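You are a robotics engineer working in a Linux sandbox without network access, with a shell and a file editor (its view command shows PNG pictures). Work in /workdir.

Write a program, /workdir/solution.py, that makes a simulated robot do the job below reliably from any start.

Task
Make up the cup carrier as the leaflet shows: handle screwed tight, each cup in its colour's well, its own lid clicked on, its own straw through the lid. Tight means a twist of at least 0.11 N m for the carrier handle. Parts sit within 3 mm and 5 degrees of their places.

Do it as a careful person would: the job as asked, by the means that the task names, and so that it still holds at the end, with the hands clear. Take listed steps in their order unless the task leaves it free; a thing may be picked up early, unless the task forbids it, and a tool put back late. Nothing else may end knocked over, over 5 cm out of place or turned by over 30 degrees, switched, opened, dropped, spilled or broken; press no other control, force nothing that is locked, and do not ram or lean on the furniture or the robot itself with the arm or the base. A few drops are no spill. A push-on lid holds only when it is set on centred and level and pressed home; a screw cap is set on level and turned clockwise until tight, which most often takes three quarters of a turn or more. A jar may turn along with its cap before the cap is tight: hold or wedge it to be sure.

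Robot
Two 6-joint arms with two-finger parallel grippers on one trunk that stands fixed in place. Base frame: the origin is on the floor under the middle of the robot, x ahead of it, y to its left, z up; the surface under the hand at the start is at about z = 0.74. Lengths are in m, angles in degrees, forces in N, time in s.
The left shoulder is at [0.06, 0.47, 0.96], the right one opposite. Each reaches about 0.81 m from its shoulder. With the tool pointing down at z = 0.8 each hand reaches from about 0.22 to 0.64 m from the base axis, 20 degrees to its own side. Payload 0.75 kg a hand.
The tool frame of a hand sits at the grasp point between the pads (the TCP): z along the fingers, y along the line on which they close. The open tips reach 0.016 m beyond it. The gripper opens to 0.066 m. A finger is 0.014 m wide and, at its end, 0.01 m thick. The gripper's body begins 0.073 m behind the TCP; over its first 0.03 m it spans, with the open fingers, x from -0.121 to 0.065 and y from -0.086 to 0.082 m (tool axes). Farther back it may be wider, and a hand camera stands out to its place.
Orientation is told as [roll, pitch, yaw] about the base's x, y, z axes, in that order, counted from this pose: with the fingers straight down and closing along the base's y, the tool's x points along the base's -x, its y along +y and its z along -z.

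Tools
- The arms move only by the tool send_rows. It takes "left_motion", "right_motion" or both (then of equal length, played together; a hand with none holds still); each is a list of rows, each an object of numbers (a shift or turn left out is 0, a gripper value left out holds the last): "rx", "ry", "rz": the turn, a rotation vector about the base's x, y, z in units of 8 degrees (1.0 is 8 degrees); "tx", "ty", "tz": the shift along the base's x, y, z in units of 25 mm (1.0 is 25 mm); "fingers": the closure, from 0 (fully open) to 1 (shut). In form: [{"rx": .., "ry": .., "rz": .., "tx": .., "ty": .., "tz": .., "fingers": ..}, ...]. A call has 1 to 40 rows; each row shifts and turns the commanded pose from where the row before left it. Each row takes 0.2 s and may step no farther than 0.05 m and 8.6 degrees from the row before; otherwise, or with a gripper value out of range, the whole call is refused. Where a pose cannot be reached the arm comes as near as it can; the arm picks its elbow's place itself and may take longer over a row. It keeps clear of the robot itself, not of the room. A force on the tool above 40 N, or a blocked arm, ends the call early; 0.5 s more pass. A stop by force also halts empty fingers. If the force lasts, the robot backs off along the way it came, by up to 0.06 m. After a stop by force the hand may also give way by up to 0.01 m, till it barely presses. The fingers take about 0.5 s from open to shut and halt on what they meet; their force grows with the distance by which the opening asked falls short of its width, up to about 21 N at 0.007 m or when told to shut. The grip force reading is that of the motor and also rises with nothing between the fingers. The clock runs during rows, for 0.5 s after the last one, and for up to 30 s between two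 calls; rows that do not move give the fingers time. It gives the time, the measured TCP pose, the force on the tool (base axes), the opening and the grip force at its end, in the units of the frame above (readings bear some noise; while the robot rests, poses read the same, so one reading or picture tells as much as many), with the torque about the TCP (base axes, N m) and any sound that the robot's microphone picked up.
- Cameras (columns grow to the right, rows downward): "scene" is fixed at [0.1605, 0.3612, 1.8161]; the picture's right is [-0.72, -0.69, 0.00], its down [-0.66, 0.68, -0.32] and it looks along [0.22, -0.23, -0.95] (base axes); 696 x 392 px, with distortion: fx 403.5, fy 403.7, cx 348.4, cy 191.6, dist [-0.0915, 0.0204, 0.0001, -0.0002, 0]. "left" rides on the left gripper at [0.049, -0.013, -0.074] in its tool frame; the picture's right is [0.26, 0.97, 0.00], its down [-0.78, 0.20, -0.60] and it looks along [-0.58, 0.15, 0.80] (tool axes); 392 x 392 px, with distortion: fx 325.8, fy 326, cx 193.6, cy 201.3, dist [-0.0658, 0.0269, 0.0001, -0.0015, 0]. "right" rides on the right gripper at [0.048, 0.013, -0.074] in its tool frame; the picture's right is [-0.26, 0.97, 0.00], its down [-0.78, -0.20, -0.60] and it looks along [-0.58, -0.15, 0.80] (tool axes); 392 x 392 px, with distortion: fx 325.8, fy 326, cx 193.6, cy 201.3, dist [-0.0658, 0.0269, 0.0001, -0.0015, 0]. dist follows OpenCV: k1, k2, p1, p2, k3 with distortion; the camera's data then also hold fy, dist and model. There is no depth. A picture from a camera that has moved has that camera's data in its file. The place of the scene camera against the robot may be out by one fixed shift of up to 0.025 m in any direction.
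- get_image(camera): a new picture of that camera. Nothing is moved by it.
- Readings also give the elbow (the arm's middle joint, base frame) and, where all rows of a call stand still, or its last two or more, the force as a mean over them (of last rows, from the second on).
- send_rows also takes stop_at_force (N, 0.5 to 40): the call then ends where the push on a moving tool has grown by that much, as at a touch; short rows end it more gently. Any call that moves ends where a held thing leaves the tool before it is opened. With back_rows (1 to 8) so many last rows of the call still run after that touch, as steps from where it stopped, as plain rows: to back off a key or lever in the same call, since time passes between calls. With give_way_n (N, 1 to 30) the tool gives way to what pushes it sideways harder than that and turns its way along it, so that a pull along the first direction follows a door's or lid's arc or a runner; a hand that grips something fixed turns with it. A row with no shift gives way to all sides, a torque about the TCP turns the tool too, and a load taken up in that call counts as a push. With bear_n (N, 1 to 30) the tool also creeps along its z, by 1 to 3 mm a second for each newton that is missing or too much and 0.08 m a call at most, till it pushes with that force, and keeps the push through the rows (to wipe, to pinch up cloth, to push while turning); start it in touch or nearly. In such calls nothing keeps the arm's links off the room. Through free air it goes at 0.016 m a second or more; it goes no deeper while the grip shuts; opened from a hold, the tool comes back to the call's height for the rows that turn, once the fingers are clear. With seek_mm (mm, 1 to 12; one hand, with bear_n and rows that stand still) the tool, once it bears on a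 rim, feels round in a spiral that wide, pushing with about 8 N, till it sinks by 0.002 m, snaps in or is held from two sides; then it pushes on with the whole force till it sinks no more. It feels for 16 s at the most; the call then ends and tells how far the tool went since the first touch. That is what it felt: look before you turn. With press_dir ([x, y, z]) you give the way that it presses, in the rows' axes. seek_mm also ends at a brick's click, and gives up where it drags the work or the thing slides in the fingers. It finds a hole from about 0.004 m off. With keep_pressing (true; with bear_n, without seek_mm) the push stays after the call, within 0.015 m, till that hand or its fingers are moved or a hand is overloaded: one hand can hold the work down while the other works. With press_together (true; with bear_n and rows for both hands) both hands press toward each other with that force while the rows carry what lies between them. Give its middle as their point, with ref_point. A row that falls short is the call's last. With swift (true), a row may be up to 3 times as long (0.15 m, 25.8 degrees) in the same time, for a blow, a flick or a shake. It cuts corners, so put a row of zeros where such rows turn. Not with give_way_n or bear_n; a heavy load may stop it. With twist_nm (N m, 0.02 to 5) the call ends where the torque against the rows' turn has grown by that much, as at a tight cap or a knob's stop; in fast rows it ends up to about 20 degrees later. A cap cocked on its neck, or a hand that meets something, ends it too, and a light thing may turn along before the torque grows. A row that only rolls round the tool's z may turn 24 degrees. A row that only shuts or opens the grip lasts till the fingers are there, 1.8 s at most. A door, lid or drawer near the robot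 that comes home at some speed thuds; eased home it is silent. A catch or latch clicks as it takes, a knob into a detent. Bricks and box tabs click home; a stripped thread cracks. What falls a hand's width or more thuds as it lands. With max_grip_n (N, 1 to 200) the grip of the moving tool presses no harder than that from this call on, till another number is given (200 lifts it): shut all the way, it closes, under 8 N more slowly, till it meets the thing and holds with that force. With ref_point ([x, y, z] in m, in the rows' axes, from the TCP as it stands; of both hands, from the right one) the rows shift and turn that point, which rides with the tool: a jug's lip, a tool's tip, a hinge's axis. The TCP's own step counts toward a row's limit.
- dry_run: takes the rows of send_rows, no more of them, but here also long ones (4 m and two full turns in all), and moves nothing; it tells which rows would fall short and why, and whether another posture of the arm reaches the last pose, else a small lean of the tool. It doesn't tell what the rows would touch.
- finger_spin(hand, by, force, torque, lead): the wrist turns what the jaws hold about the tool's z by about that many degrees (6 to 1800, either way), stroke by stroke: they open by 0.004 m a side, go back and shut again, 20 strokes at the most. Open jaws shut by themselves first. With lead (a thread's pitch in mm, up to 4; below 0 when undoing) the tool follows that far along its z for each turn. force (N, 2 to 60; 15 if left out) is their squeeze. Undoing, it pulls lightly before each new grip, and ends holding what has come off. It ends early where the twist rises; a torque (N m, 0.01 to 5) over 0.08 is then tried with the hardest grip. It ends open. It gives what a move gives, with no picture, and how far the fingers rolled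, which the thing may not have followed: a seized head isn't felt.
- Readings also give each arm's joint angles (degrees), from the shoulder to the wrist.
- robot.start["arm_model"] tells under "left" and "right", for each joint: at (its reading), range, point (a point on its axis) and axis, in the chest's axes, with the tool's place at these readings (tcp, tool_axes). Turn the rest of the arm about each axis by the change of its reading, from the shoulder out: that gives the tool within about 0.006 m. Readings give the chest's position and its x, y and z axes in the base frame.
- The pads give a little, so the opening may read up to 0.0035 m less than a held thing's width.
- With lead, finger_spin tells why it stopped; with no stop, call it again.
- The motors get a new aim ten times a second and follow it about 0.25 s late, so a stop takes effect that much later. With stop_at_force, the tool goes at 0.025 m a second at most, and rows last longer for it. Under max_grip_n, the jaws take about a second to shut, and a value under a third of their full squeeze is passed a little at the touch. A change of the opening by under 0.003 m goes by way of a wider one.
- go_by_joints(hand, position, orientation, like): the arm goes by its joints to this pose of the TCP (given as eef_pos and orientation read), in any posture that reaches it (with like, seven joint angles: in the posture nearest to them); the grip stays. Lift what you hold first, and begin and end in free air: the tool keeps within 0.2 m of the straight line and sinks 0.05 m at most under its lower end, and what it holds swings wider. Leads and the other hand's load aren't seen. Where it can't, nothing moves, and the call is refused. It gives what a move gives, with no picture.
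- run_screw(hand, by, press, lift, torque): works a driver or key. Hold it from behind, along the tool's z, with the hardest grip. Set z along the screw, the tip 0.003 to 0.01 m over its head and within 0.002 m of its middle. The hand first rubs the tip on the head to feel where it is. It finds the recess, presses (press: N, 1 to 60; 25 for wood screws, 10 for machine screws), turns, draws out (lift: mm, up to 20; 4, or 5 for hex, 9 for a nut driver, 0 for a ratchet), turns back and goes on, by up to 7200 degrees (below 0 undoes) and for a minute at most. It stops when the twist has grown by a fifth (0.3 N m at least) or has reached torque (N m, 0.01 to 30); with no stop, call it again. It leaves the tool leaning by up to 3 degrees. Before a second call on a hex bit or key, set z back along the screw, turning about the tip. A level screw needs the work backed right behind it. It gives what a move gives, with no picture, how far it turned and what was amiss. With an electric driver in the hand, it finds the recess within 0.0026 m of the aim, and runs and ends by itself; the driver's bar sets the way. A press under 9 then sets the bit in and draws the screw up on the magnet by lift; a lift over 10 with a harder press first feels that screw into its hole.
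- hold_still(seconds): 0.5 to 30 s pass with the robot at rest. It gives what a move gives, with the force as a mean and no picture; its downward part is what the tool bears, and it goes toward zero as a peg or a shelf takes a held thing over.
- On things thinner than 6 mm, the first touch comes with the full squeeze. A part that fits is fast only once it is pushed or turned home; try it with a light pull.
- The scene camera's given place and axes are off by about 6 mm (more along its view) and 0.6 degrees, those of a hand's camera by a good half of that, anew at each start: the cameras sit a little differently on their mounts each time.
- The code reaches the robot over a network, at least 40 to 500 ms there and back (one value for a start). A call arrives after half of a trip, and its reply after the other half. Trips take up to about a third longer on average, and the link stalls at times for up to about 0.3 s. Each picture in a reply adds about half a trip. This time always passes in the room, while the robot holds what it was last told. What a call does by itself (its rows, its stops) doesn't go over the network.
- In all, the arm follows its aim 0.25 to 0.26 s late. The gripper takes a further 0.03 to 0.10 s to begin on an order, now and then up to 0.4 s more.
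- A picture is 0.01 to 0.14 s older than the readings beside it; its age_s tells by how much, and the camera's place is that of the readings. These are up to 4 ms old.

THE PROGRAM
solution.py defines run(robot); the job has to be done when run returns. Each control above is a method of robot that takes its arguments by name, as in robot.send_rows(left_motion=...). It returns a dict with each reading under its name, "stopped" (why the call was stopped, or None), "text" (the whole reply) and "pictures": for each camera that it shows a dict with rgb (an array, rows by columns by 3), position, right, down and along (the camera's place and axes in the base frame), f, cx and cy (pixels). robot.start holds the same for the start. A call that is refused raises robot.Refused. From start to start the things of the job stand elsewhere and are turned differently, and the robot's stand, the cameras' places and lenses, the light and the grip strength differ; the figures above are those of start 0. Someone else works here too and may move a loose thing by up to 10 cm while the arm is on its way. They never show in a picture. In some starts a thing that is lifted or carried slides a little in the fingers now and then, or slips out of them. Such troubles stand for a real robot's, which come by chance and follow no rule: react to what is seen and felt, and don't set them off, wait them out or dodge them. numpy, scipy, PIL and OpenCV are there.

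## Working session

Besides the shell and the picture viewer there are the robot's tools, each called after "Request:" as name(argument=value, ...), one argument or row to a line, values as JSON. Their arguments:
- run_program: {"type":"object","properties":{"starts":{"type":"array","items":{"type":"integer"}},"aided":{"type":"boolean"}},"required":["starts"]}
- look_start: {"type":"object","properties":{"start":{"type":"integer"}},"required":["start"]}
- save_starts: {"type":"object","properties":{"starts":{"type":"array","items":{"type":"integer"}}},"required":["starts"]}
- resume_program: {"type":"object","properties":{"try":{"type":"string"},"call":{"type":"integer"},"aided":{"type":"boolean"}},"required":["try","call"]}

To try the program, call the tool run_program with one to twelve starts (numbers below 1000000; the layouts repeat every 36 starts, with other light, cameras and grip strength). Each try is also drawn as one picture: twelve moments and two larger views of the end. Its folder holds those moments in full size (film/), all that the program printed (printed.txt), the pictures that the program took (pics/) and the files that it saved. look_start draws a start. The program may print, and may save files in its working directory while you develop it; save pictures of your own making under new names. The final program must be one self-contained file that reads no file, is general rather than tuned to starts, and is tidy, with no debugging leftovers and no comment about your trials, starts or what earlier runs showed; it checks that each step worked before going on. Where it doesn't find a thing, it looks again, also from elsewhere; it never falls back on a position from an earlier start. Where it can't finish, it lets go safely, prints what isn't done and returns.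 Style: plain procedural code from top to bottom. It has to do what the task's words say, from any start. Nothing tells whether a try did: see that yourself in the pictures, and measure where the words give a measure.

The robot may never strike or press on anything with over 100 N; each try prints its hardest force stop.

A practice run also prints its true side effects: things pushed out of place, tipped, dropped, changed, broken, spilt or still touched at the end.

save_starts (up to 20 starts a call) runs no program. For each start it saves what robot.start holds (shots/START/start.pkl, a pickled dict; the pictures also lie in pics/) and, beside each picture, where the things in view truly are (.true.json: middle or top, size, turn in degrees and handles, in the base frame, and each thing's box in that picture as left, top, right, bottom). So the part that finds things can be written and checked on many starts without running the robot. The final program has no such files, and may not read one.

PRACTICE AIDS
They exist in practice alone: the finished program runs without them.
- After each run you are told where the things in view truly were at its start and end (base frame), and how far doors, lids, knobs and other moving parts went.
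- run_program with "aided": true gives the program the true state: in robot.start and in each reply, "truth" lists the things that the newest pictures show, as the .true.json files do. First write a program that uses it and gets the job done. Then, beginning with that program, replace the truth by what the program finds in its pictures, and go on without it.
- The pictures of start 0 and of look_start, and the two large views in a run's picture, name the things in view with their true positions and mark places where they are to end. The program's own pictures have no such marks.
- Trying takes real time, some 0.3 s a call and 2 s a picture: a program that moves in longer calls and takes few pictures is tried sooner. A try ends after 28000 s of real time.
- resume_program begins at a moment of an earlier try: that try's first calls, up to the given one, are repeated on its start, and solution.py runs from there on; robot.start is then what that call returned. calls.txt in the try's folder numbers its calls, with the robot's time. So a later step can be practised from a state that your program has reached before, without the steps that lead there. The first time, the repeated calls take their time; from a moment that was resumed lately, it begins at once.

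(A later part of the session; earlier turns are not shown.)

```bash
cd /workdir; cat src/b_vision.py
```

```text
# ---------------------------------------------------------------- pictures

EDGE_NOISE = 0.5    # px, of one point of an outline
EDGE_BIAS = 0.25    # px, common to all its points
SIZE_BIAS = 0.00025
SHAPE_NOISE = spread(0.0001, 0.05)
VOTES = {True: 1, None: 0, False: -1}    # for a thing being where it is looked for


def colour_cast(rgb):
    """The logarithm of red and blue over green on the picture's white surfaces."""
    pixels = cv2.resize(rgb, None, fx=0.25, fy=0.25, interpolation=cv2.INTER_AREA).reshape(-1, 3) + 1.0
    tints = np.log(pixels[:, [0, 2]] / pixels[:, [1]])
    tints = tints[(pixels.max(1) > 50) & (np.abs(tints + [0, 0.05]) < 0.25).all(1)]
    if len(tints) < 100:
        return np.zeros(2)
    cast = np.array([np.median(tints[:, 0]), np.percentile(tints[:, 1], 70)])
    for _ in range(5):
        away = norm(tints - cast)
        cast = np.median(tints[away <= max(0.06, away.min())], 0)
    return cast


def colour_labels(rgb):
    smooth = cv2.GaussianBlur(rgb, (0, 0), 0.6).clip(0) + 4
    redness, blueness = np.log(smooth[..., 0] / smooth[..., 1]), np.log(smooth[..., 2] / smooth[..., 1])
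    labels = np.full(redness.shape, PLAIN, np.uint8)
    labels[smooth.max(2) < 42] = DARK
    labels[(redness > 0.17) & (blueness < -0.12)] = WOOD
    labels[(redness > 0.25) & (blueness > 0.09 - 0.8 * redness)] = RED
    labels[(redness < -0.17) & (blueness < -0.1)] = GREEN
    labels[(blueness > 0.22) & (redness < 0.1)] = BLUE
    labels[smooth.max(2) < 20] = DARK
    return labels


def to_pixels(picture, points):
    return points[..., :2] / points[..., 2:] * picture["focal"] + picture["middle"]


def robot_depth(picture):
    """For each pixel, about how far off the robot itself is there; infinite where it does not show."""
    patches, into = [], inverse(picture["pose"])
    angles = np.arange(12) * np.pi / 6
    for hand in HANDS:
        q, gap = picture["at"][hand] + joint_error(hand, picture["at"][hand]), arms[hand]["gap"]
        own = things[picture["camera"]]["parent"] == hand
        for side in (1, -1):
            corners = put(into @ tool(hand, q), (FINGER + [0, gap / 2, 0]) * [1, side, 1])
            patches += [(0 if own else corners[:, 2].mean() - 0.02, corners)]
        centres, radii = arm_balls(hand, q, gap)
        for centre, radius in zip(put(into, centres), radii):
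            if radius > 0.01 and not own:
                ring = put(pointing(centre, centre), np.c_[np.cos(angles), np.sin(angles), 0 * angles] * (1.2 * radius))
                patches.append((centre[2], ring))
    depth = np.full(picture["shape"], np.inf, np.float32)
    for distance, corners in sorted(patches, key=lambda patch: -patch[0]):
        if corners[:, 2].min() > 0.005:
            cv2.fillConvexPoly(depth, cv2.convexHull(to_pixels(picture, corners).round().astype(np.int32)), float(distance))
    return cv2.erode(depth, np.ones((7, 7), np.uint8))


def bare_picture(camera, at):
    """What is known of a picture before it is taken at the given readings."""
    picture = dict(state["lenses"][camera], camera=camera, at=at, pose=locate(camera, at)[0])
    return picture | dict(robot=robot_depth(picture))


def develop(camera, shot):
    """Undistorts and white-balances a shot, and labels its colours."""
    picture = bare_picture(camera, readings())
    state["casts"][camera].append(colour_cast(shot["rgb"]))
    red, blue = np.median(state["casts"][camera], 0)
    matrix = np.array([[shot["f"], 0, shot["cx"]], [0, shot["fy"], shot["cy"]], [0, 0, 1]])
    maps = cv2.initUndistortRectifyMap(matrix, np.array(shot["dist"]), None, matrix, picture["shape"][::-1], cv2.CV_32FC1)
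    balanced = (shot["rgb"] * np.exp([-red, 0, -blue])).astype(np.float32)
    picture["rgb"] = cv2.remap(balanced, *maps, cv2.INTER_CUBIC)
    picture["labels"] = colour_labels(picture["rgb"])
    picture["labels"][(picture["robot"] < np.inf) & (picture["labels"] == PLAIN) | (picture["robot"] == 0)] = DARK
    return picture


def shoot(camera):
    source = camera.split()[0]
    return develop(camera, state["robot"].get_image(camera=source)["pictures"][source])


# ---------------------------------------------------------------- outlines

def in_view(picture, points, border=5):
    pixels = to_pixels(picture, points)
    return (points[..., 2] > 0.03) & ((pixels > border) & (pixels < np.array(picture["shape"][::-1]) - border)).all(-1)


def shows(picture, points):
    """Which points (base frame) lie in the picture and are not hidden by the robot."""
    seen = put(inverse(picture["pose"]), points)
    shown = in_view(picture, seen)
    columns, rows = to_pixels(picture, seen[shown]).astype(int).T
    shown[shown] = picture["robot"][rows, columns] > seen[shown, 2]
    return shown


def outline(name, pose, picture, others):
    """Points on the visible outline of a thing, in its own frame, with their outward normals and labels."""
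    view = inverse(picture["pose"]) @ pose
    found = [(np.zeros((0, 3)), np.zeros((0, 2)), np.zeros(0, int))]
    for index, part in enumerate(SHAPES[name]):
        corners = part["points"]
        seen = put(view, corners)
        flat = (seen[:, :2] / seen[:, 2:].clip(0.02) * picture["focal"]).astype(np.float32)
        ring = cv2.convexHull(flat, returnPoints=False)[:, 0]
        after = np.roll(ring, -1)
        sides = flat[after] - flat[ring]
        ends = np.cumsum(norm(sides) + 1e-6)
        along = np.arange(1.0, ends[-1], max(3, ends[-1] / 250))
        side = np.searchsorted(ends, along)
        back = ((ends[side] - along) / (norm(sides)[side] + 1e-6))[:, None]
        points = corners[ring[side]] * back + corners[after[side]] * (1 - back)
        keep = in_view(picture, put(view, points)) & (np.minimum(seen[ring, 2], seen[after, 2])[side] > 0.02)
        found.append((points[keep], unit(sides[side, ::-1] * [1, -1])[keep], np.full(keep.sum(), index)))
    points, normals, indices = (np.concatenate(column) for column in zip(*found))
    labels = np.array([part["label"] for part in SHAPES[name]])[indices]
    columns, rows = to_pixels(picture, put(view, points)).round().astype(int).T
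    clear = (picture["robot"][rows, columns] > put(view, points)[:, 2]) & (labels != DARK)
    eye, placed = picture["pose"][:3, 3], put(pose, points)
    if kind(name) == "straw" and pose[2, 2] > 0.9:
        clear &= placed[:, 2] > TABLE + SOCKET + 0.005
    if kind(name) == "cup":    # seen from end on, its wall mirrors the table
        clear &= (indices > 0) | (np.abs(unit(placed - eye) @ pose[:3, 2]) < np.cos(32 * DEG))
    beside = placed + np.c_[normals / picture["focal"], 0 * indices] @ picture["pose"][:3, :3].T * 2.5 * norm(placed - eye)[:, None]
    for bodies, own in ((solids({name: (pose, SHAPES[name])}), True), (others, False)):
        foreign = (bodies["index"][:, None] != indices) | (not own)
        hidden = ray_hits(bodies, eye, placed, -0.0005) < 1
        hits = ray_hits(bodies, eye, beside, 0)
        blends = (bodies["label"][:, None] == labels) & (labels != PLAIN) & (hits < np.inf)
        clear &= ~(foreign & (hidden | blends | (hits < 0.97))).any(0)
    return points[clear], normals[clear], labels[clear]


def find_edges(picture, pixels, normals, labels, reach):
    """Searches along each normal for the edge where the label ends; gives offsets, finds and how much each point counts."""
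    steps = np.arange(-reach - 3, reach + 3.01, 0.5)
    lines = (pixels[:, None] + steps[:, None] * normals[:, None]).astype(np.float32)
    rgb = cv2.remap(picture["rgb"], lines[..., 0], lines[..., 1], cv2.INTER_CUBIC)
    seen = cv2.remap(picture["labels"], lines[..., 0], lines[..., 1], cv2.INTER_NEAREST, borderValue=DARK)
    rgb -= rgb.mean(2, keepdims=True) * np.where(labels == PLAIN, 0, 0.8)[:, None, None]    # shadows count for little
    slope = np.pad(norm(rgb[:, 2:] - rgb[:, :-2]), ((0, 0), (1, 1)))

    def near(values, *offsets):
        return sum(values[:, 6 + k:len(steps) - 6 + k] * 1.0 for k in offsets) / len(offsets)

    mine, dark = seen == labels[:, None], seen == DARK
    ending = np.where(labels[:, None] == PLAIN, near(mine, -3) * 0.6 + near(~mine, 4) * 0.4,
                      np.maximum(near(mine, -1, -2, -3), 0.8 * near(mine, -4, -5, -6)) - near(mine, 4, 5, 6))
    score = ((near(slope, 0) >= near(slope, -1)) & (near(slope, 0) > near(slope, 1)) & (near(slope, 0) > 2.5)
             & (ending > 0.5) & (near(dark, 4, 5, 6) < 0.5))
    score = score * ending * np.sqrt(near(slope, 0)) * np.exp(-0.5 * (steps[6:-6] / reach) ** 2)
    rows, best = np.arange(len(pixels)), score.argmax(1)
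    before, peak, beyond = (slope[rows, best + k] for k in (5, 6, 7))
    offsets = steps[best + 6] + 0.25 * (before - beyond) / np.minimum(before - 2 * peak + beyond, -1e-6)
    return offsets, score[rows, best] > 0, ~dark[:, np.abs(steps) < 4].any(1) * np.where(labels == PLAIN, 0.3, 1)


def colour_ends(picture, pose, points, normals, labels):
    """At which outline points the colour ends within 2 mm; close up, that holds where sheen blurs the edge."""
    seen = put(inverse(picture["pose"]) @ pose, points)
    across = normals * 0.002 * picture["focal"] / seen[:, 2:]
    ends = (to_pixels(picture, seen)[:, None] + across[:, None] * [[-1], [1]]).astype(np.float32)
    inside, outside = (cv2.remap(picture["labels"], ends, None, cv2.INTER_NEAREST) == labels[:, None]).T
    return inside & ~outside & (seen[:, 2] < 0.25)


def edge_derivative(picture, pose, points, normals):
    """How far outline points move along their normals, in px, for a small motion of the thing."""
    view = inverse(picture["pose"]) @ pose
    seen = put(view, points)
    across = normals * picture["focal"] / seen[:, 2:]
    way = np.c_[across, -(across * seen[:, :2]).sum(1) / seen[:, 2]] @ view[:3, :3]
    return np.c_[way, np.cross(points, way)]


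def nearness(name, pose, pictures):
    return min(norm((picture["pose"] - pose @ SHAPES[name][0]["centre"])[:3, 3]) for picture in pictures)


def condense(derivative, normals, misses, weights, distance):
    """Boils many edge points down to six equations of unit noise; all of them may lie too far out, or on an oval."""
    x, y = normals.T
    rows = np.c_[np.ones(len(misses)), x * x - y * y, 2 * x * y, derivative, misses] * (np.sqrt(weights) / EDGE_NOISE)[:, None]
    bias = np.hypot(EDGE_BIAS, SIZE_BIAS * state["lenses"]["left camera"]["focal"][0] / distance) * np.array([1, 0.6, 0.6])
    triangle = np.linalg.qr(np.vstack([rows, np.diag(np.r_[1 / bias, np.zeros(7)])]), mode="r")
    return triangle[3:9, 3:9], triangle[3:9, 9]


def fit(name, guess, doubt, pictures, reach):
    """Lays a thing's outline on the edges in the pictures, starting reach px around the guess.

    Gives the pose, its equations, the number of outline points in plain view and the share that fits.
    """
    pose, others, firmness = guess, surroundings([name]), inverse(doubt)
    distance = nearness(name, guess, pictures) if pictures else 1
    for reach in np.r_[np.geomspace(max(reach, 3), 2.5, 2 + int(reach / 4)), 2.5]:
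        matches = []
        for picture in pictures:
            points, normals, labels = outline(name, pose, picture, others)
            if len(points):
                pixels = to_pixels(picture, put(inverse(picture["pose"]) @ pose, points))
                offsets, found, counts = find_edges(picture, pixels, normals, labels, round(2 * reach) / 2)
                matches.append((picture, points, normals, (pixels * normals).sum(1) + offsets, found, counts, labels))
        if not matches:
            return dict(pose=guess, seen=0, share=0.0)
        outward, found, counts, labels = (np.concatenate([match[k] for match in matches]) for k in (2, 4, 5, 6))
        for scale in (reach / 2, reach / 4, max(reach / 8, 0.5)):
            misses = np.concatenate([(to_pixels(picture, put(inverse(picture["pose"]) @ pose, points)) * normals).sum(1) - edges
                                     for picture, points, normals, edges, *_ in matches])
            derivative = np.vstack([edge_derivative(match[0], pose, *match[1:3]) for match in matches])
            weights = found / (1 + (misses / scale) ** 2) * np.where(labels == PLAIN, min(0.7, 5 / reach ** 2), 1)
            matrix, rest = condense(derivative, outward, misses, weights, distance)
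            step = -np.linalg.solve(matrix.T @ matrix + firmness, matrix.T @ rest + firmness @ untwist(inverse(guess) @ pose))
            pose, rest, misses = pose @ twist(step), rest + matrix @ step, misses + derivative @ step
    fitting = found & (np.abs(misses) < np.clip(0.2 / distance, 1, 2))
    nearly = np.concatenate([colour_ends(match[0], pose, *match[1:3], match[6]) for match in matches])
    counts = counts * np.where(nearly & ~fitting, 0.3, 1)
    if name == "carrier":    # its rim fits however it is turned
        counts = counts * np.where(labels == WOOD, 0.3, 1)
    return dict(pose=pose, matrix=matrix, rest=rest, seen=counts.sum(), share=counts @ fitting / max(counts.sum(), 1))


def observe(name, picture, guess=None, leeway=None):
    """Feeds the filter with a thing's outline. True if it is there, False if not, None if that is not to be told.

    If the thing shows clearly, but not where the filter would have it, it is taken to have moved within leeway.
    """
    picture["pose"], eye_derivative = locate(picture["camera"], picture["at"])
    pose, derivative = locate(name, picture["at"])
    guess = pose if guess is None else guess
    points, normals, _ = outline(name, guess, picture, surroundings([name]))
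    if len(points) < 15:
        return None
    derivative = adjoint(inverse(pose)) @ (derivative - eye_derivative)
    doubt = derivative @ state["P"] @ derivative.T + wobble(name, 0.0015, 1)
    moves = edge_derivative(picture, guess, points, normals)
    reach = np.clip(2.5 * np.sqrt(((moves @ doubt) * moves).sum(1).mean()), 3, 16 if guess is pose else 8)
    result = fit(name, guess, doubt, [picture], reach)
    if result["seen"] < 15:
        return None
    if result["share"] < 0.55:
        return False
    matrix, offset = result["matrix"], inverse(result["pose"]) @ pose
    surprise = -result["rest"] - matrix @ untwist(offset)
    noise = np.eye(6) + matrix @ SHAPE_NOISE @ matrix.T
    if surprise @ np.linalg.solve(gain(state["P"], matrix @ derivative, noise)[1], surprise) > 30:
        if result["share"] < 0.7 or result["seen"] < 30:
            return None
        loosen(name, wobble(name, 0.003, 1.5) if leeway is None else leeway)
    things[name]["base"], state["x"][SLOTS[name]] = things[name]["base"] @ inverse(offset), untwist(offset)
    feed(matrix @ derivative, surprise, noise)
    return True


def glance(hand):
    """Takes a picture with an empty hand's camera and observes all known things in it."""
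    picture = shoot(hand + " camera")
    for name in present():
        observe(name, picture)


# ---------------------------------------------------------------- finding things

def occupancy(points, label, pictures):
    """For each point, the share of the pictures that show the label there; other things may hide it."""
    flat = points.reshape(-1, 3).T.astype(np.float32)
    yes, total = np.zeros(flat.shape[1], np.float32), np.full(flat.shape[1], 0.4, np.float32)
    worth = np.array([1, 0.3, 0.3, 0.3, 0.3, 0], np.float32)
    worth[label] = 1
    for picture in pictures:
        into = inverse(picture["pose"]).astype(np.float32)
        x, y, z = into[:3, :3] @ flat + into[:3, 3:]
        z = np.maximum(z, 1e-4)
        column, row = ((part / z * np.float32(focal) + np.float32(middle + 1.5)).clip(0, size + 1).astype(np.int32)
                       for part, focal, middle, size in zip((x, y), picture["focal"], picture["middle"], picture["shape"][::-1]))
        seen = np.pad(picture["labels"], 1, constant_values=DARK)[row, column]
        yes += seen == label
        total += worth[seen]
    return (yes / total).reshape(points.shape[:-1])


def likeness(name, poses, pictures):
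    """How well a thing at each pose fills its colours in the pictures, with none of them around it."""
    parts = [part for part in SHAPES[name] if part["label"] != PLAIN]
    parts = parts if name == "carrier" else parts[:1]
    count, score = 10 if name == "carrier" else 24, 0
    angles = np.arange(count) * 2.4
    for part in parts:
        ways = np.c_[np.cos(angles), np.sin(angles)]
        ways /= np.abs(ways).max(1, keepdims=True) if name == "tray" else 1
        skin = np.c_[ways, np.linspace(-0.9, 0.9, count)] * part["size"][:3]
        around = np.vstack([skin + np.c_[ways, 0 * angles] * 0.007, np.outer([-1, 1, 1, 1], UP) * (part["size"][2] + 0.016)])
        inside = skin * ([0.8, 0.8, 1] if part["size"][0] > 0.01 else [0, 0, 1])
        filled = occupancy(put(poses @ part["centre"], np.vstack([inside, around])), part["label"], pictures)
        score = score + filled[:, :count].mean(1) - 0.8 * filled[:, count:].mean(1)
    return score / len(parts)


def unexplained(picture, name):
    """The picture without the patches of colour that the other known things account for."""
    labels, pose = picture["labels"].copy(), locate(picture["camera"], picture["at"])[0]
    for other in present():
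        for part in SHAPES[other] if other != name else []:
            corners = put(inverse(pose) @ locate(other, picture["at"])[0], part["points"])
            if corners[:, 2].min() > 0.02:
                patch = np.zeros_like(labels)
                cv2.fillConvexPoly(patch, cv2.convexHull(to_pixels(picture, corners).round().astype(np.int32)), 1)
                labels[(cv2.dilate(patch, np.ones((9, 9), np.uint8)) > 0) & (labels == part["label"])] = DARK
    return picture | dict(labels=labels, pose=pose)


def coloured_points(label, pictures, top):
    """Points over the table, up to the height top, at which most pictures show this colour."""
    points = [np.zeros((0, 3))]
    for picture in pictures:
        pixels = np.argwhere(picture["labels"] == label)[:, ::-1]
        if len(pixels) > 20:
            rays = np.c_[(chance.choice(pixels, 6000) - picture["middle"]) / picture["focal"], np.ones(6000)] @ picture["pose"][:3, :3].T
            lengths = (chance.uniform(TABLE, top, 6000) - picture["pose"][2, 3]) / rays[:, 2]
            points.append((picture["pose"][:3, 3] + rays * lengths[:, None])[lengths > 0.05])
    points = np.vstack(points)
    points = points[((points[:, :2] > (0.15, -0.7)) & (points[:, :2] < (1.0, 0.95))).all(1)]
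    points = points[occupancy(points, label, pictures) > 0.55]
    return chance.permutation(points[np.unique((points / 0.003).astype(int), axis=0, return_index=True)[1]])


def candidates(name, pictures):
    """The few poses at which the colours in the pictures suit a thing best."""
    part, flat = SHAPES[name][0], name in ("carrier", "tray")
    height, radius, half = part["centre"][2, 3], part["size"][0], part["size"][2]
    points = coloured_points(part["label"], pictures, TABLE + height + half + (0 if flat else 0.04))[:1500]
    if len(points) == 0:
        return []
    first = chance.integers(len(points), size=2500)
    near = (cdist(points, points) < 2 * part["size"][:3].max())[first]
    second = (near * chance.random(near.shape, np.float32)).argmax(1)
    upright = (chance.random(len(first)) < 0.4) | flat
    axes = np.where(upright[:, None], UP, points[first] - points[second] + 1e-6)
    poses = pointing(axes, (points[first] + points[second]) / 2) @ turn(2, chance.uniform(0, 2 * np.pi, len(first)))
    poses[upright, 2, 3] = TABLE + height + (0 if flat else 0.006)

    def rate(centres):
        """Their likeness, less a penalty for floating or sinking."""
        steep = np.abs(centres[:, 2, 2]).clip(0, 1)
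        lowest = centres[:, 2, 3] - steep * height - np.sqrt(1 - steep ** 2) * radius - TABLE
        return likeness(name, centres @ inverse(part["centre"]), pictures) - 8 * (np.abs(lowest - 0.004) - 0.005).clip(0)

    scores = rate(poses)
    best = np.argsort(-scores)[:60]
    poses, scores, each = poses[best], scores[best], np.arange(len(best))
    freedom = np.array([1, 1, 0, 0, 0, 20] if flat else [1, 1, 1, 15, 15, 0])
    for size in (0.01, 0.006, 0.004, 0.002, 0.0015, 0.001):
        steps = chance.normal(0, size, (len(best), 16, 6)) * freedom * (chance.random((len(best), 16, 6)) < 0.6)
        steps[:, 0] = 0
        trials = poses[:, None] @ twist(steps.reshape(-1, 6)).reshape(-1, 16, 4, 4)
        rated = rate(trials.reshape(-1, 4, 4)).reshape(-1, 16)
        poses, scores = trials[each, rated.argmax(1)], rated.max(1)
    distinct = []
    for pose in poses[np.argsort(-scores)]:
        if all(norm(pose[:3, 3] - other[:3, 3]) > 0.025 for other in distinct):
            distinct.append(pose)
    ends = [np.eye(4)] if flat else [np.eye(4), turn(0, np.pi)]
    guesses = [pose @ end @ inverse(part["centre"]) for pose in distinct[:4] for end in ends]
    if name == "handle":    # the knob alone tells little of where the rod points
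        guesses += [pointing(np.array([np.cos(a), np.sin(a), 0.03]), distinct[0][:3, 3]) @ inverse(part["centre"])
                    for a in np.arange(0, 360, 6) * DEG if distinct[0][2, 3] < TABLE + 0.08]
        guesses += [shift(*pose[:3, 3]) @ inverse(part["centre"]) for pose in distinct[:2]]
    return [guess for guess in guesses if guess[2, 2] > -0.7 or kind(name) == "cup"]


def rests(name, pose):
    """Whether a thing at this pose would lie on the table, on a board or on something else."""
    points = put(pose, np.vstack([part["points"] for part in SHAPES[name]]))
    lowest = points[:, 2].min() - TABLE
    return lowest > -0.008 and (lowest < 0.016 or abs(distances(surroundings([name, "leaflet"]), points).min()) < 0.004)


def search(name, pictures):
    """The pose at which the pictures show a thing, or None."""
    pictures = [unexplained(picture, name) for picture in pictures]
    centre = SHAPES[name][0]["centre"]
    best, best_score = None, 0.55
    for guess in candidates(name, pictures):
        middle = (guess @ centre)[None, :3, 3]
        showing = [picture for picture in pictures if shows(picture, middle)[0]]
        showing = sorted(showing, key=lambda picture: norm(picture["pose"][:3, 3] - middle[0]))[:5]
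        pose = fit(name, guess, wobble(name, 0.005, 6), showing, 7)["pose"]
        results = [fit(name, pose, wobble(name, 0.003, 1), [picture], 5) for picture in showing]
        score = sum(result["share"] * result["seen"] for result in results) / (sum(result["seen"] for result in results) + 15)
        if score > best_score and len(showing) > 1 and rests(name, pose):
            best, best_score = pose, score
    return best


def scattered(pose, doubt):
    return pose @ twist(chance.multivariate_normal(np.zeros(6), doubt, 2500) * chance.random((2500, 1)))


def retrace(name, picture, doubt):
    """Like observe, for a thing that may have moved as far as the covariance doubt."""
    pose, bare = locate(name, picture["at"])[0], [unexplained(picture, name)]
    guesses = scattered(pose, doubt)
    guesses = [pose, *guesses[np.argsort(-likeness(name, guesses, bare))[:3]]]
    results = [fit(name, guess, wobble(name, 0.003, 3), bare, 10) for guess in guesses]
    scores = np.array([result["share"] * result["seen"] / (result["seen"] + 8) for result in results])
    if scores[1:].max() > max(scores[0] + 0.1, 0.6):
        return observe(name, picture, results[scores.argmax()]["pose"], doubt)
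    return observe(name, picture, results[0]["pose"] if scores[0] > 0.7 else None)


def assembly():
    """The carrier, and the cups and lids that ride on it."""
    return ["carrier"] + [name for name in present() if name in state["done"] and kind(name) in ("cup", "lid")]


def agreement(names, pictures):
    """How many points of the things' outlines the pictures show about where the filter has them, and how many they do not."""
    results = [fit(name, where(name), wobble(name, 0.002, 2), [picture], 8) for name in names for picture in pictures]
    return sum(result["seen"] * np.array([result["share"], 1 - result["share"]]) for result in results)


def retrace_carrier(pictures, doubt):
    """Shifts the carrier's estimate within the covariance doubt, if it and what rides on it fit clearly better elsewhere."""
    names, start = assembly(), where("carrier")
    for picture in pictures:
        picture["pose"] = locate(picture["camera"], picture["at"])[0]
    (hits, misses), best = agreement(names, pictures), start
    if misses < 0.4 * hits + 5:
        return
    for scale in (1, 0.2, 0.07):
        guesses = scattered(best, doubt * scale ** 2)
        best = guesses[sum(likeness(name, guesses @ inverse(start) @ where(name), pictures) for name in names).argmax()]
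    things["carrier"]["base"] = best
    better, worse = agreement(names, pictures)
    if better > worse + 20 and better / (better + worse) > hits / (hits + misses) + 0.15:
        attach("carrier", None, best, wobble("carrier", 0.004, 3))
    else:
        things["carrier"]["base"] = start
```

```bash
cd /workdir; cat src/c_motion.py
```

```text
# ---------------------------------------------------------------- driving the arms

TOOL_DOWN = np.diag([-1.0, 1.0, -1.0])
# A joint stops short of its command by a constant, a share of its load, its friction, and more friction under load.
LAG = np.array([[0, -0.2, -0.03, 0, -0.04, 0], [0, -0.127, -0.1, -0.38, -0.26, 0],
                [0.13, 0.25, 0.2, 0.17, 0.14, 0.12], [0, 0.071, 0.055, 0.15, 0.05, 0]]).T * DEG
LAG_DOUBT = np.array([[0.1, 0.15, 0.15, 0.1, 0.1, 0.1], [0, 0.03, 0.03, 0.15, 0.15, 0],
                      [0.06, 0.1, 0.1, 0.08, 0.08, 0.06], [0, 0.02, 0.02, 0.05, 0.05, 0]]).T * DEG
SCATTER = np.array([0.08, 0.12, 0.22, 0.2, 0.22, 0.15]) * DEG    # of where a joint stops for one command
STIFFNESS = np.array([60, 265, 227, 20, 80, 15])    # N m / rad


def note(reply):
    """Takes over the readings of a reply; the tool's pose refines the coarser joint angles."""
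    state["reply"] = reply
    state["clicked"] |= any(sound in str(reply.get("heard")) for sound in ("snap", "click"))
    for hand, sign in zip(HANDS, (-1, 1)):
        q = np.array(reply[hand + "_joint angles"])[[0, 1, 3, 4, 5, 6]] * [sign, 1, 1, sign, 1, sign] * DEG
        frames = links(hand, q)
        rotation = Rotation.from_euler("xyz", reply[hand + "_orientation"], degrees=True).as_matrix() @ TOOL_DOWN
        miss = untwist(inverse(frames[6]) @ frame(rotation, reply[hand + "_eef_pos"]))
        trust = np.repeat([3.0, 1.0], 3)
        motions = adjoint(inverse(frames[6])) @ screws(frames) * trust[:, None]
        q += np.linalg.solve(motions.T @ motions + np.eye(6), motions.T @ (miss * trust))
        moved = norm(q - arms[hand].get("reading", q))
        if moved > 0.05 * DEG:
            fade_slack(hand, moved)
        arms[hand].update(reading=q, gap=reply[hand + "_finger_gap"])
    return reply


def lag_terms(hand, reading, direction):
    loads = moments(links(hand, reading))
    return np.c_[np.ones(6), loads, direction * np.ones(6), direction * np.abs(loads)]


def command_for(hand, reading, direction):
    """The pose to command so that joints that move in this direction stop at reading."""
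    return tool(hand, reading + (arms[hand]["lag"] * lag_terms(hand, reading, direction)).sum(1))


def learn_lag(hand, wanted, direction):
    """Corrects the lag model of the joints that have clearly moved."""
    arm = arms[hand]
    terms = lag_terms(hand, wanted, direction)
    for joint in np.flatnonzero(direction):
        arm["lag doubt"][joint, 0, 0] += (0.025 * DEG) ** 2
        weights, expected = gain(arm["lag doubt"][joint], terms[[joint]], SCATTER[joint] ** 2)
        arm["lag"][joint] += weights[:, 0] * np.clip(wanted[joint] - arm["reading"][joint], -0.6 * DEG, 0.6 * DEG)
        arm["lag doubt"][joint] -= weights @ expected @ weights.T


def send(hand, poses, **options):
    """Leads the commanded pose through poses, one row or more each; gives the reason if it was stopped."""
    arm, rows = arms[hand], []
    for pose in poses:
        step = np.r_[(pose - arm["command"])[:3, 3] / 0.025, untwist(pose @ inverse(arm["command"]))[3:] / (8 * DEG)]
        count = int(max(norm(step[:3]) / 1.9, norm(step[3:]) / 1.05)) + 1
        rows += [dict(zip(("tx", "ty", "tz", "rx", "ry", "rz"), (step / count).tolist()))] * count
        arm["command"] = pose
    for first in range(0, len(rows), 40):
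        reply = note(state["robot"].send_rows(**{hand + "_motion": rows[first:first + 40]}, **options))
        if reply["stopped"] or "out of reach" in reply["text"]:    # either one resets the commands
            for each in HANDS:
                arms[each].update(command=command_for(each, arms[each]["reading"], 0), in_step=False)
            return reply["stopped"]
    return None


def restate_command(hand):
    """In free air, commands a pose outright, for the rows that follow to count from."""
    arm = arms[hand]
    arm.update(command=command_for(hand, arm["reading"], 0), in_step=True)
    orientation = Rotation.from_matrix(arm["command"][:3, :3] @ TOOL_DOWN).as_euler("xyz", degrees=True)
    try:
        note(state["robot"].go_by_joints(hand=hand, position=arm["command"][:3, 3].tolist(), orientation=orientation.tolist(),
                                         like=state["reply"][hand + "_joint angles"]))
    except state["robot"].Refused:
        arm["in_step"] = False


def follow(hand, path, free=True, **options):
    """Moves through true joint angles, one set a row, and leaves the joints resting amid their friction."""
    wanted = np.array([q - joint_error(hand, q - state["x"][SLOTS[hand]][:6]) for q in path])
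    steps = np.diff(np.vstack([arms[hand]["reading"], wanted]), axis=0)
    directions = np.clip(steps / (0.03 * DEG), -1, 1)
    late = np.sign(steps[-3:].sum(0)) * (np.abs(steps[-3:].sum(0)) > 0.04 * DEG)
    commands = [command_for(hand, q, direction) for q, direction in zip(wanted[:-1], directions)]
    stopped = send(hand, commands + [command_for(hand, wanted[-1], late)] * 3 + [command_for(hand, wanted[-1], 0)], **options)
    if stopped and not options:
        raise Setback(f"the {hand} arm was stopped: {stopped}")
    if free and np.abs(arms[hand]["reading"] - wanted[-1]).max() > 1.5 * DEG:
        arms[hand]["in_step"] = False
    if free and arms[hand]["in_step"]:
        learn_lag(hand, wanted[-1], late * (np.abs(steps[-3:].sum(0)) > 2 * SCATTER))
    return stopped


def eased(count):
    """count steps from 0 to 1 that start and end gently."""
    speeds = np.minimum(np.minimum(np.arange(count), np.arange(count)[::-1]) + 0.5, 2)
    return np.cumsum(speeds) / speeds.sum()


def trace(hand, poses):
    """The joint angles for a series of tool poses, in the arm's present posture."""
    now = joints(hand)
    path = joints_for(hand, poses, np.sign(now[4]))
    if np.isnan(path).any() or np.abs(np.diff(np.vstack([now, path]), axis=0)).max() > 30 * DEG:
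        raise Setback(f"the {hand} arm cannot reach")
    return path


def glide(hand, goal, step=0.012, **options):
    """Moves the tool in a straight line."""
    start = where(hand)
    way = untwist(inverse(start) @ goal)
    count = int(max(norm(way[:3]) / step, norm(way[3:]) / (4 * DEG)) * 1.2 + 1.5)
    return follow(hand, trace(hand, start @ twist(eased(count)[:, None] * way)), **options)


def set_fingers(hand, gap):
    """Opens the fingers to gap, or with gap 0 shuts them with their full force."""
    note(state["robot"].send_rows(**{hand + "_motion": [dict(fingers=float(np.clip(1 - gap / OPEN, 0, 1)))] * 2}))


# ---------------------------------------------------------------- keeping clear

CLOSE = 0.008    # the room wanted at a working pose
WIDE = 0.028     # the room kept on the way
# Balls (x, y, z, radius) in the tool's frame. Those at the fingertips are too small, as these may come closer.
FINGER_BALLS = np.array([[x, y, z, r] for xs, y, z, r in [
    ((-1, 5), 5, 11, -2), ((-1, 6), 6, 1, 1), ((-4, 8), 8, -11, 4), ((-7, 9), 11, -25, 7),
    ((-11, 11), 16, -42, 12), ((-15, 15), 17, -60, 14)] for x in xs]) / 1000
PALM_BALLS = np.array([[x, y, -88, 18] for x in (-22, 12) for y in range(-69, 70, 23)] + [
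    [-10, 0, -125, 36], [51, -13, -83, 20], [35, -10, -105, 18], [-95, 0, -117, 31], [-62, 0, -120, 28],
    [0, 0, -165, 42], [0, 0, -200, 42]]) / 1000
UPPER_ARM_BALLS = np.array([[0, 0, 0, 62], [5, 0, 75, 56], [10, 0, 150, 58], [15, 0, 225, 62], [5, 0, 298, 62]]) / 1000
FOREARM_BALLS = np.array([[0, 0, z, radius] for z, radius in ((0, 65), (60, 56), (120, 47), (180, 40), (240, 38))]) / 1000


def load(hand):
    """The name of what the hand holds, or None."""
    return next((name for name in present() if things[name]["parent"] == hand), None)


def thing_balls(name):
    """Small balls that line a thing's surface."""
    balls = []
    for part in SHAPES[name]:
        radius, half = part["size"][0], part["size"][2]
        angles = np.linspace(0, 2 * np.pi, 8 if radius > 0.007 else 1, endpoint=False)
        for z in np.linspace(0.004 - half, half - 0.004, int(half / 0.011) + 1):
            balls += [[(radius - 0.004) * np.cos(a), (radius - 0.004) * np.sin(a), part["centre"][2, 3] + z, 0.004] for a in angles]
    return np.array(balls)


def hand_balls(hand, pose, gap):
    """The centres and radii of balls that cover a hand."""
    balls = np.vstack([FINGER_BALLS, FINGER_BALLS * [1, -1, 1, 1], PALM_BALLS * [1, 1 if hand == "left" else -1, 1, 1]])
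    opening = np.outer(np.repeat([0.5, -0.5, 0], [len(FINGER_BALLS)] * 2 + [len(PALM_BALLS)]), [0, 1, 0])
    return put(pose, balls[:, :3] + np.asarray(gap)[..., None, None] * opening), balls[:, 3]


def arm_balls(hand, q, gap):
    """The same for the whole arm; the upper arm and forearm come last."""
    frames = links(hand, q)
    centres, radii = hand_balls(hand, frames[..., 6, :, :], gap)
    upper, fore = put(frames[..., 1, :, :], UPPER_ARM_BALLS[:, :3]), put(frames[..., 2, :, :], FOREARM_BALLS[:, :3])
    return np.concatenate([centres, upper, fore], -2), np.r_[radii, UPPER_ARM_BALLS[:, 3], FOREARM_BALLS[:, 3]]


def ball_gaps(first, first_radii, second, second_radii):
    """The least distance between two sets of balls."""
    squares = (first ** 2).sum(-1)[..., :, None] + (second ** 2).sum(-1)[..., None, :] - 2 * first @ np.swapaxes(second, -1, -2)
    return (np.sqrt(np.abs(squares)) - first_radii[:, None] - second_radii).min((-1, -2))


def obstacles(hand, skip=(), other_arm=True):
    """What a hand has to keep clear of, and the balls of its load."""
    held, other = load(hand), OTHER[hand]
    scene = dict(solids=surroundings([held, *skip], keep_out), load=np.zeros((0, 4)), arm=None)
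    if held and held not in skip:
        scene["load"] = thing_balls(held)
        scene["load"][:, :3] = put(inverse(where(hand)) @ where(held), scene["load"][:, :3])
    if other_arm:
        centres, radii = arm_balls(other, np.array([joints(other), *arms[other]["plans"]]), arms[other]["gap"])
        scene["arm"] = centres.reshape(-1, 3), np.tile(radii, len(centres))
    return scene


def room(hand, q, scene, gap=None):
    """The distance from the arm and its load to the nearest obstacle, for each row of joint angles."""
    gap = np.broadcast_to(arms[hand]["gap"] if gap is None else gap, len(q))
    if len(q) > 100:
        return np.concatenate([room(hand, q[k:k + 100], scene, gap[k:k + 100]) for k in range(0, len(q), 100)])
    centres, radii = arm_balls(hand, q, gap)
    own = ball_gaps(centres[:, :-12], radii[:-12], centres[:, -10:], radii[-10:]) + 0.015
    carried = put(tool(hand, q), scene["load"][:, :3])
    over_table = carried[..., 0].min(1, initial=np.inf) - state["front edge"]    # so that what slips stays on it
    centres, radii = np.concatenate([centres, carried], 1), np.r_[radii, scene["load"][:, 3]]
    nearest = distances(scene["solids"], centres.reshape(-1, 3)).min(0).reshape(centres.shape[:2])
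    least = np.min([(np.minimum(nearest, centres[..., 2] - TABLE) - radii).min(1), own, over_table], 0)
    return np.minimum(least, ball_gaps(centres, radii, *scene["arm"])) if scene["arm"] else least


# ---------------------------------------------------------------- paths

LEVERS = np.array([0.5, 0.5, 0.4, 0.15, 0.22, 0.1])    # m of the hand's travel for a joint's radian


def route(hand, goal):
    """Joint angles between which straight moves lead clear of everything to goal."""
    scene, ends = obstacles(hand), np.array([joints(hand), goal])
    at_ends = room(hand, ends, scene)

    def advance(start, end):
        """How far the way is clear from start to end, and whether that is all of it."""
        line = np.linspace(start, end, int(norm((end - start) * LEVERS) / 0.015) + 2)
        needed = (at_ends - 0.002 + 0.1 * norm((line[:, None] - ends) * LEVERS)).min(1).clip(None, WIDE)
        blocked = np.flatnonzero(room(hand, line, scene) < needed)
        return (line[max(blocked[0] - 2, 0)], False) if len(blocked) else (end, True)

    def grow(tree, target):
        branch = min(tree, key=lambda branch: norm((branch[-1] - target) * LEVERS))
        reached, arrived = advance(branch[-1], target)
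        tree.append(branch + [reached])
        return arrived

    trees = [[[ends[0]]], [[ends[1]]]]
    joined = grow(trees[0], goal)
    for attempt in range(500):
        if joined:
            break
        tree, opposite = trees[attempt % 2], trees[1 - attempt % 2]
        raised = np.array([0, -0.2, -0.2, 0, 0, 0]) + chance.normal(0, 0.2 + min(attempt / 150, 0.6), 6) * [0.6, 0.6, 0.6, 1, 1, 1]
        middle = ends[attempt % 2] + (ends[1 - attempt % 2] - ends[attempt % 2]) * chance.random() ** 2
        offset = state["x"][SLOTS[hand]][:6]
        grow(tree, np.clip(middle + raised, LOWEST + offset, HIGHEST + offset))
        joined = grow(opposite, tree[-1][-1])
    if not joined:
        raise Setback(f"no clear way for the {hand} arm")
    path = trees[0][-1][:-1] + trees[1][-1][::-1]
    for _ in range(25 if len(path) > 2 else 0):
        first, second = np.sort(chance.choice(len(path) - 1, 2, replace=False))
        cut = [path[k] + (path[k + 1] - path[k]) * chance.random() for k in (first, second)]
        if advance(*cut)[1]:
            path = path[:first + 1] + cut + path[second + 1:]
    corners = [path[0]]
    while len(path) > 1:
        path = path[next((k for k in range(len(path) - 1, 1, -1) if advance(path[0], path[k])[1]), 1):]
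        corners.append(path[0])
    return corners


def travel(hand, goal):
    """Takes the arm to true joint angles, round whatever is in the way."""
    for _ in range(3):
        if not arms[hand]["in_step"]:
            restate_command(hand)
        corners, path = route(hand, goal), []
        for start, end in zip(corners, corners[1:]):
            poses = tool(hand, np.linspace(start, end, 11))
            steps = np.array([untwist(step) for step in inverse(poses[:-1]) @ poses[1:]])
            rows = max(norm(steps[:, :3]).max() / 0.035, norm(steps[:, 3:]).max() / (7.5 * DEG), np.abs(end - start).max() / (100 * DEG))
            path += list(start + eased(int(10 * rows) + 3)[:, None] * (end - start))
        follow(hand, path)
        if np.abs(joints(hand) - goal).max() < 5 * DEG:
            return
    raise Setback(f"the {hand} arm does not get to its goal")


def park(hand):
    """Moves an arm up and to its own side."""
    goal = np.array([5, -35, 115, 0, 85, 0]) * DEG
    if norm((joints(hand) - goal) * LEVERS) > 0.05:
        travel(hand, goal)


# ---------------------------------------------------------------- choosing views

def offset_derivative(name, base, key, at=None):
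    """How the filter's state moves name against base at the frame key; tilts count as at 5 cm."""
    derivative = adjoint(inverse(key)) @ (locate(name, at)[1] - locate(base, at)[1])
    return derivative * np.array([1, 1, 0.5, 0.05, 0.05, 0])[:, None]


def doubt_of(derivative, covariance):
    return np.sqrt(np.trace(derivative @ covariance @ derivative.T))


def foresee(hand, q, names):
    """The filter's covariance as a picture of these things from the joint angles q would leave it."""
    picture = bare_picture(hand + " camera", readings() | {hand: q - joint_error(hand, q)})
    eye_derivative, covariance = locate(picture["camera"], picture["at"])[1], state["P"]
    for name in names:
        pose, derivative = locate(name, picture["at"])
        points, normals, labels = outline(name, pose, picture, surroundings([name]))
        weights = np.where(labels == PLAIN, 0.2, 0.6)
        if weights.sum() > 12:
            moves = edge_derivative(picture, pose, points, normals)
            matrix, _ = condense(moves, normals, 0 * weights, weights, nearness(name, pose, [picture]))
            weights, expected = gain(covariance, matrix @ adjoint(inverse(pose)) @ (derivative - eye_derivative),
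                                     np.eye(6) + matrix @ SHAPE_NOISE @ matrix.T)
            covariance = covariance - weights @ expected @ weights.T
    return covariance


def viewpoints(hand, target, near, far, count=1500):
    """Clear joint angles from which the hand's camera faces target, the handiest first."""
    ways = unit(chance.normal(size=(count, 3)))
    ways[:, 2] = np.abs(ways[:, 2])
    eyes = pointing(-ways, target + ways * chance.uniform(near, far, (count, 1))) @ turn(2, chance.uniform(0, 2 * np.pi, count))
    q = joints_for(hand, eyes @ inverse(things[hand + " camera"]["base"]), 1)
    q = q[within_limits(hand, q) & (q[:, 4] > 15 * DEG) & (np.abs(q[:, 3]) < 120 * DEG)]
    q = q[room(hand, q, obstacles(hand)) > WIDE] if len(q) else q
    return q[np.argsort(norm((q - joints(hand)) * LEVERS))]


def go_to_view(hand, target, names, derivative, near=0.13, far=0.35):
    """Takes the hand's camera to where seeing these things tells most about derivative. False if nowhere."""
    views = viewpoints(hand, target, near, far)
    views = views[np.unique((np.linspace(0, 0.99, 36) ** 2 * len(views)).astype(int))] if len(views) else views
    costs = [doubt_of(derivative, foresee(hand, q, names)) * (1 + 0.3 * norm((q - joints(hand)) * LEVERS)) for q in views]
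    for best in np.argsort(costs)[:3]:
        try:
            travel(hand, views[best])
            return True
        except Setback:
            continue
    return False
```

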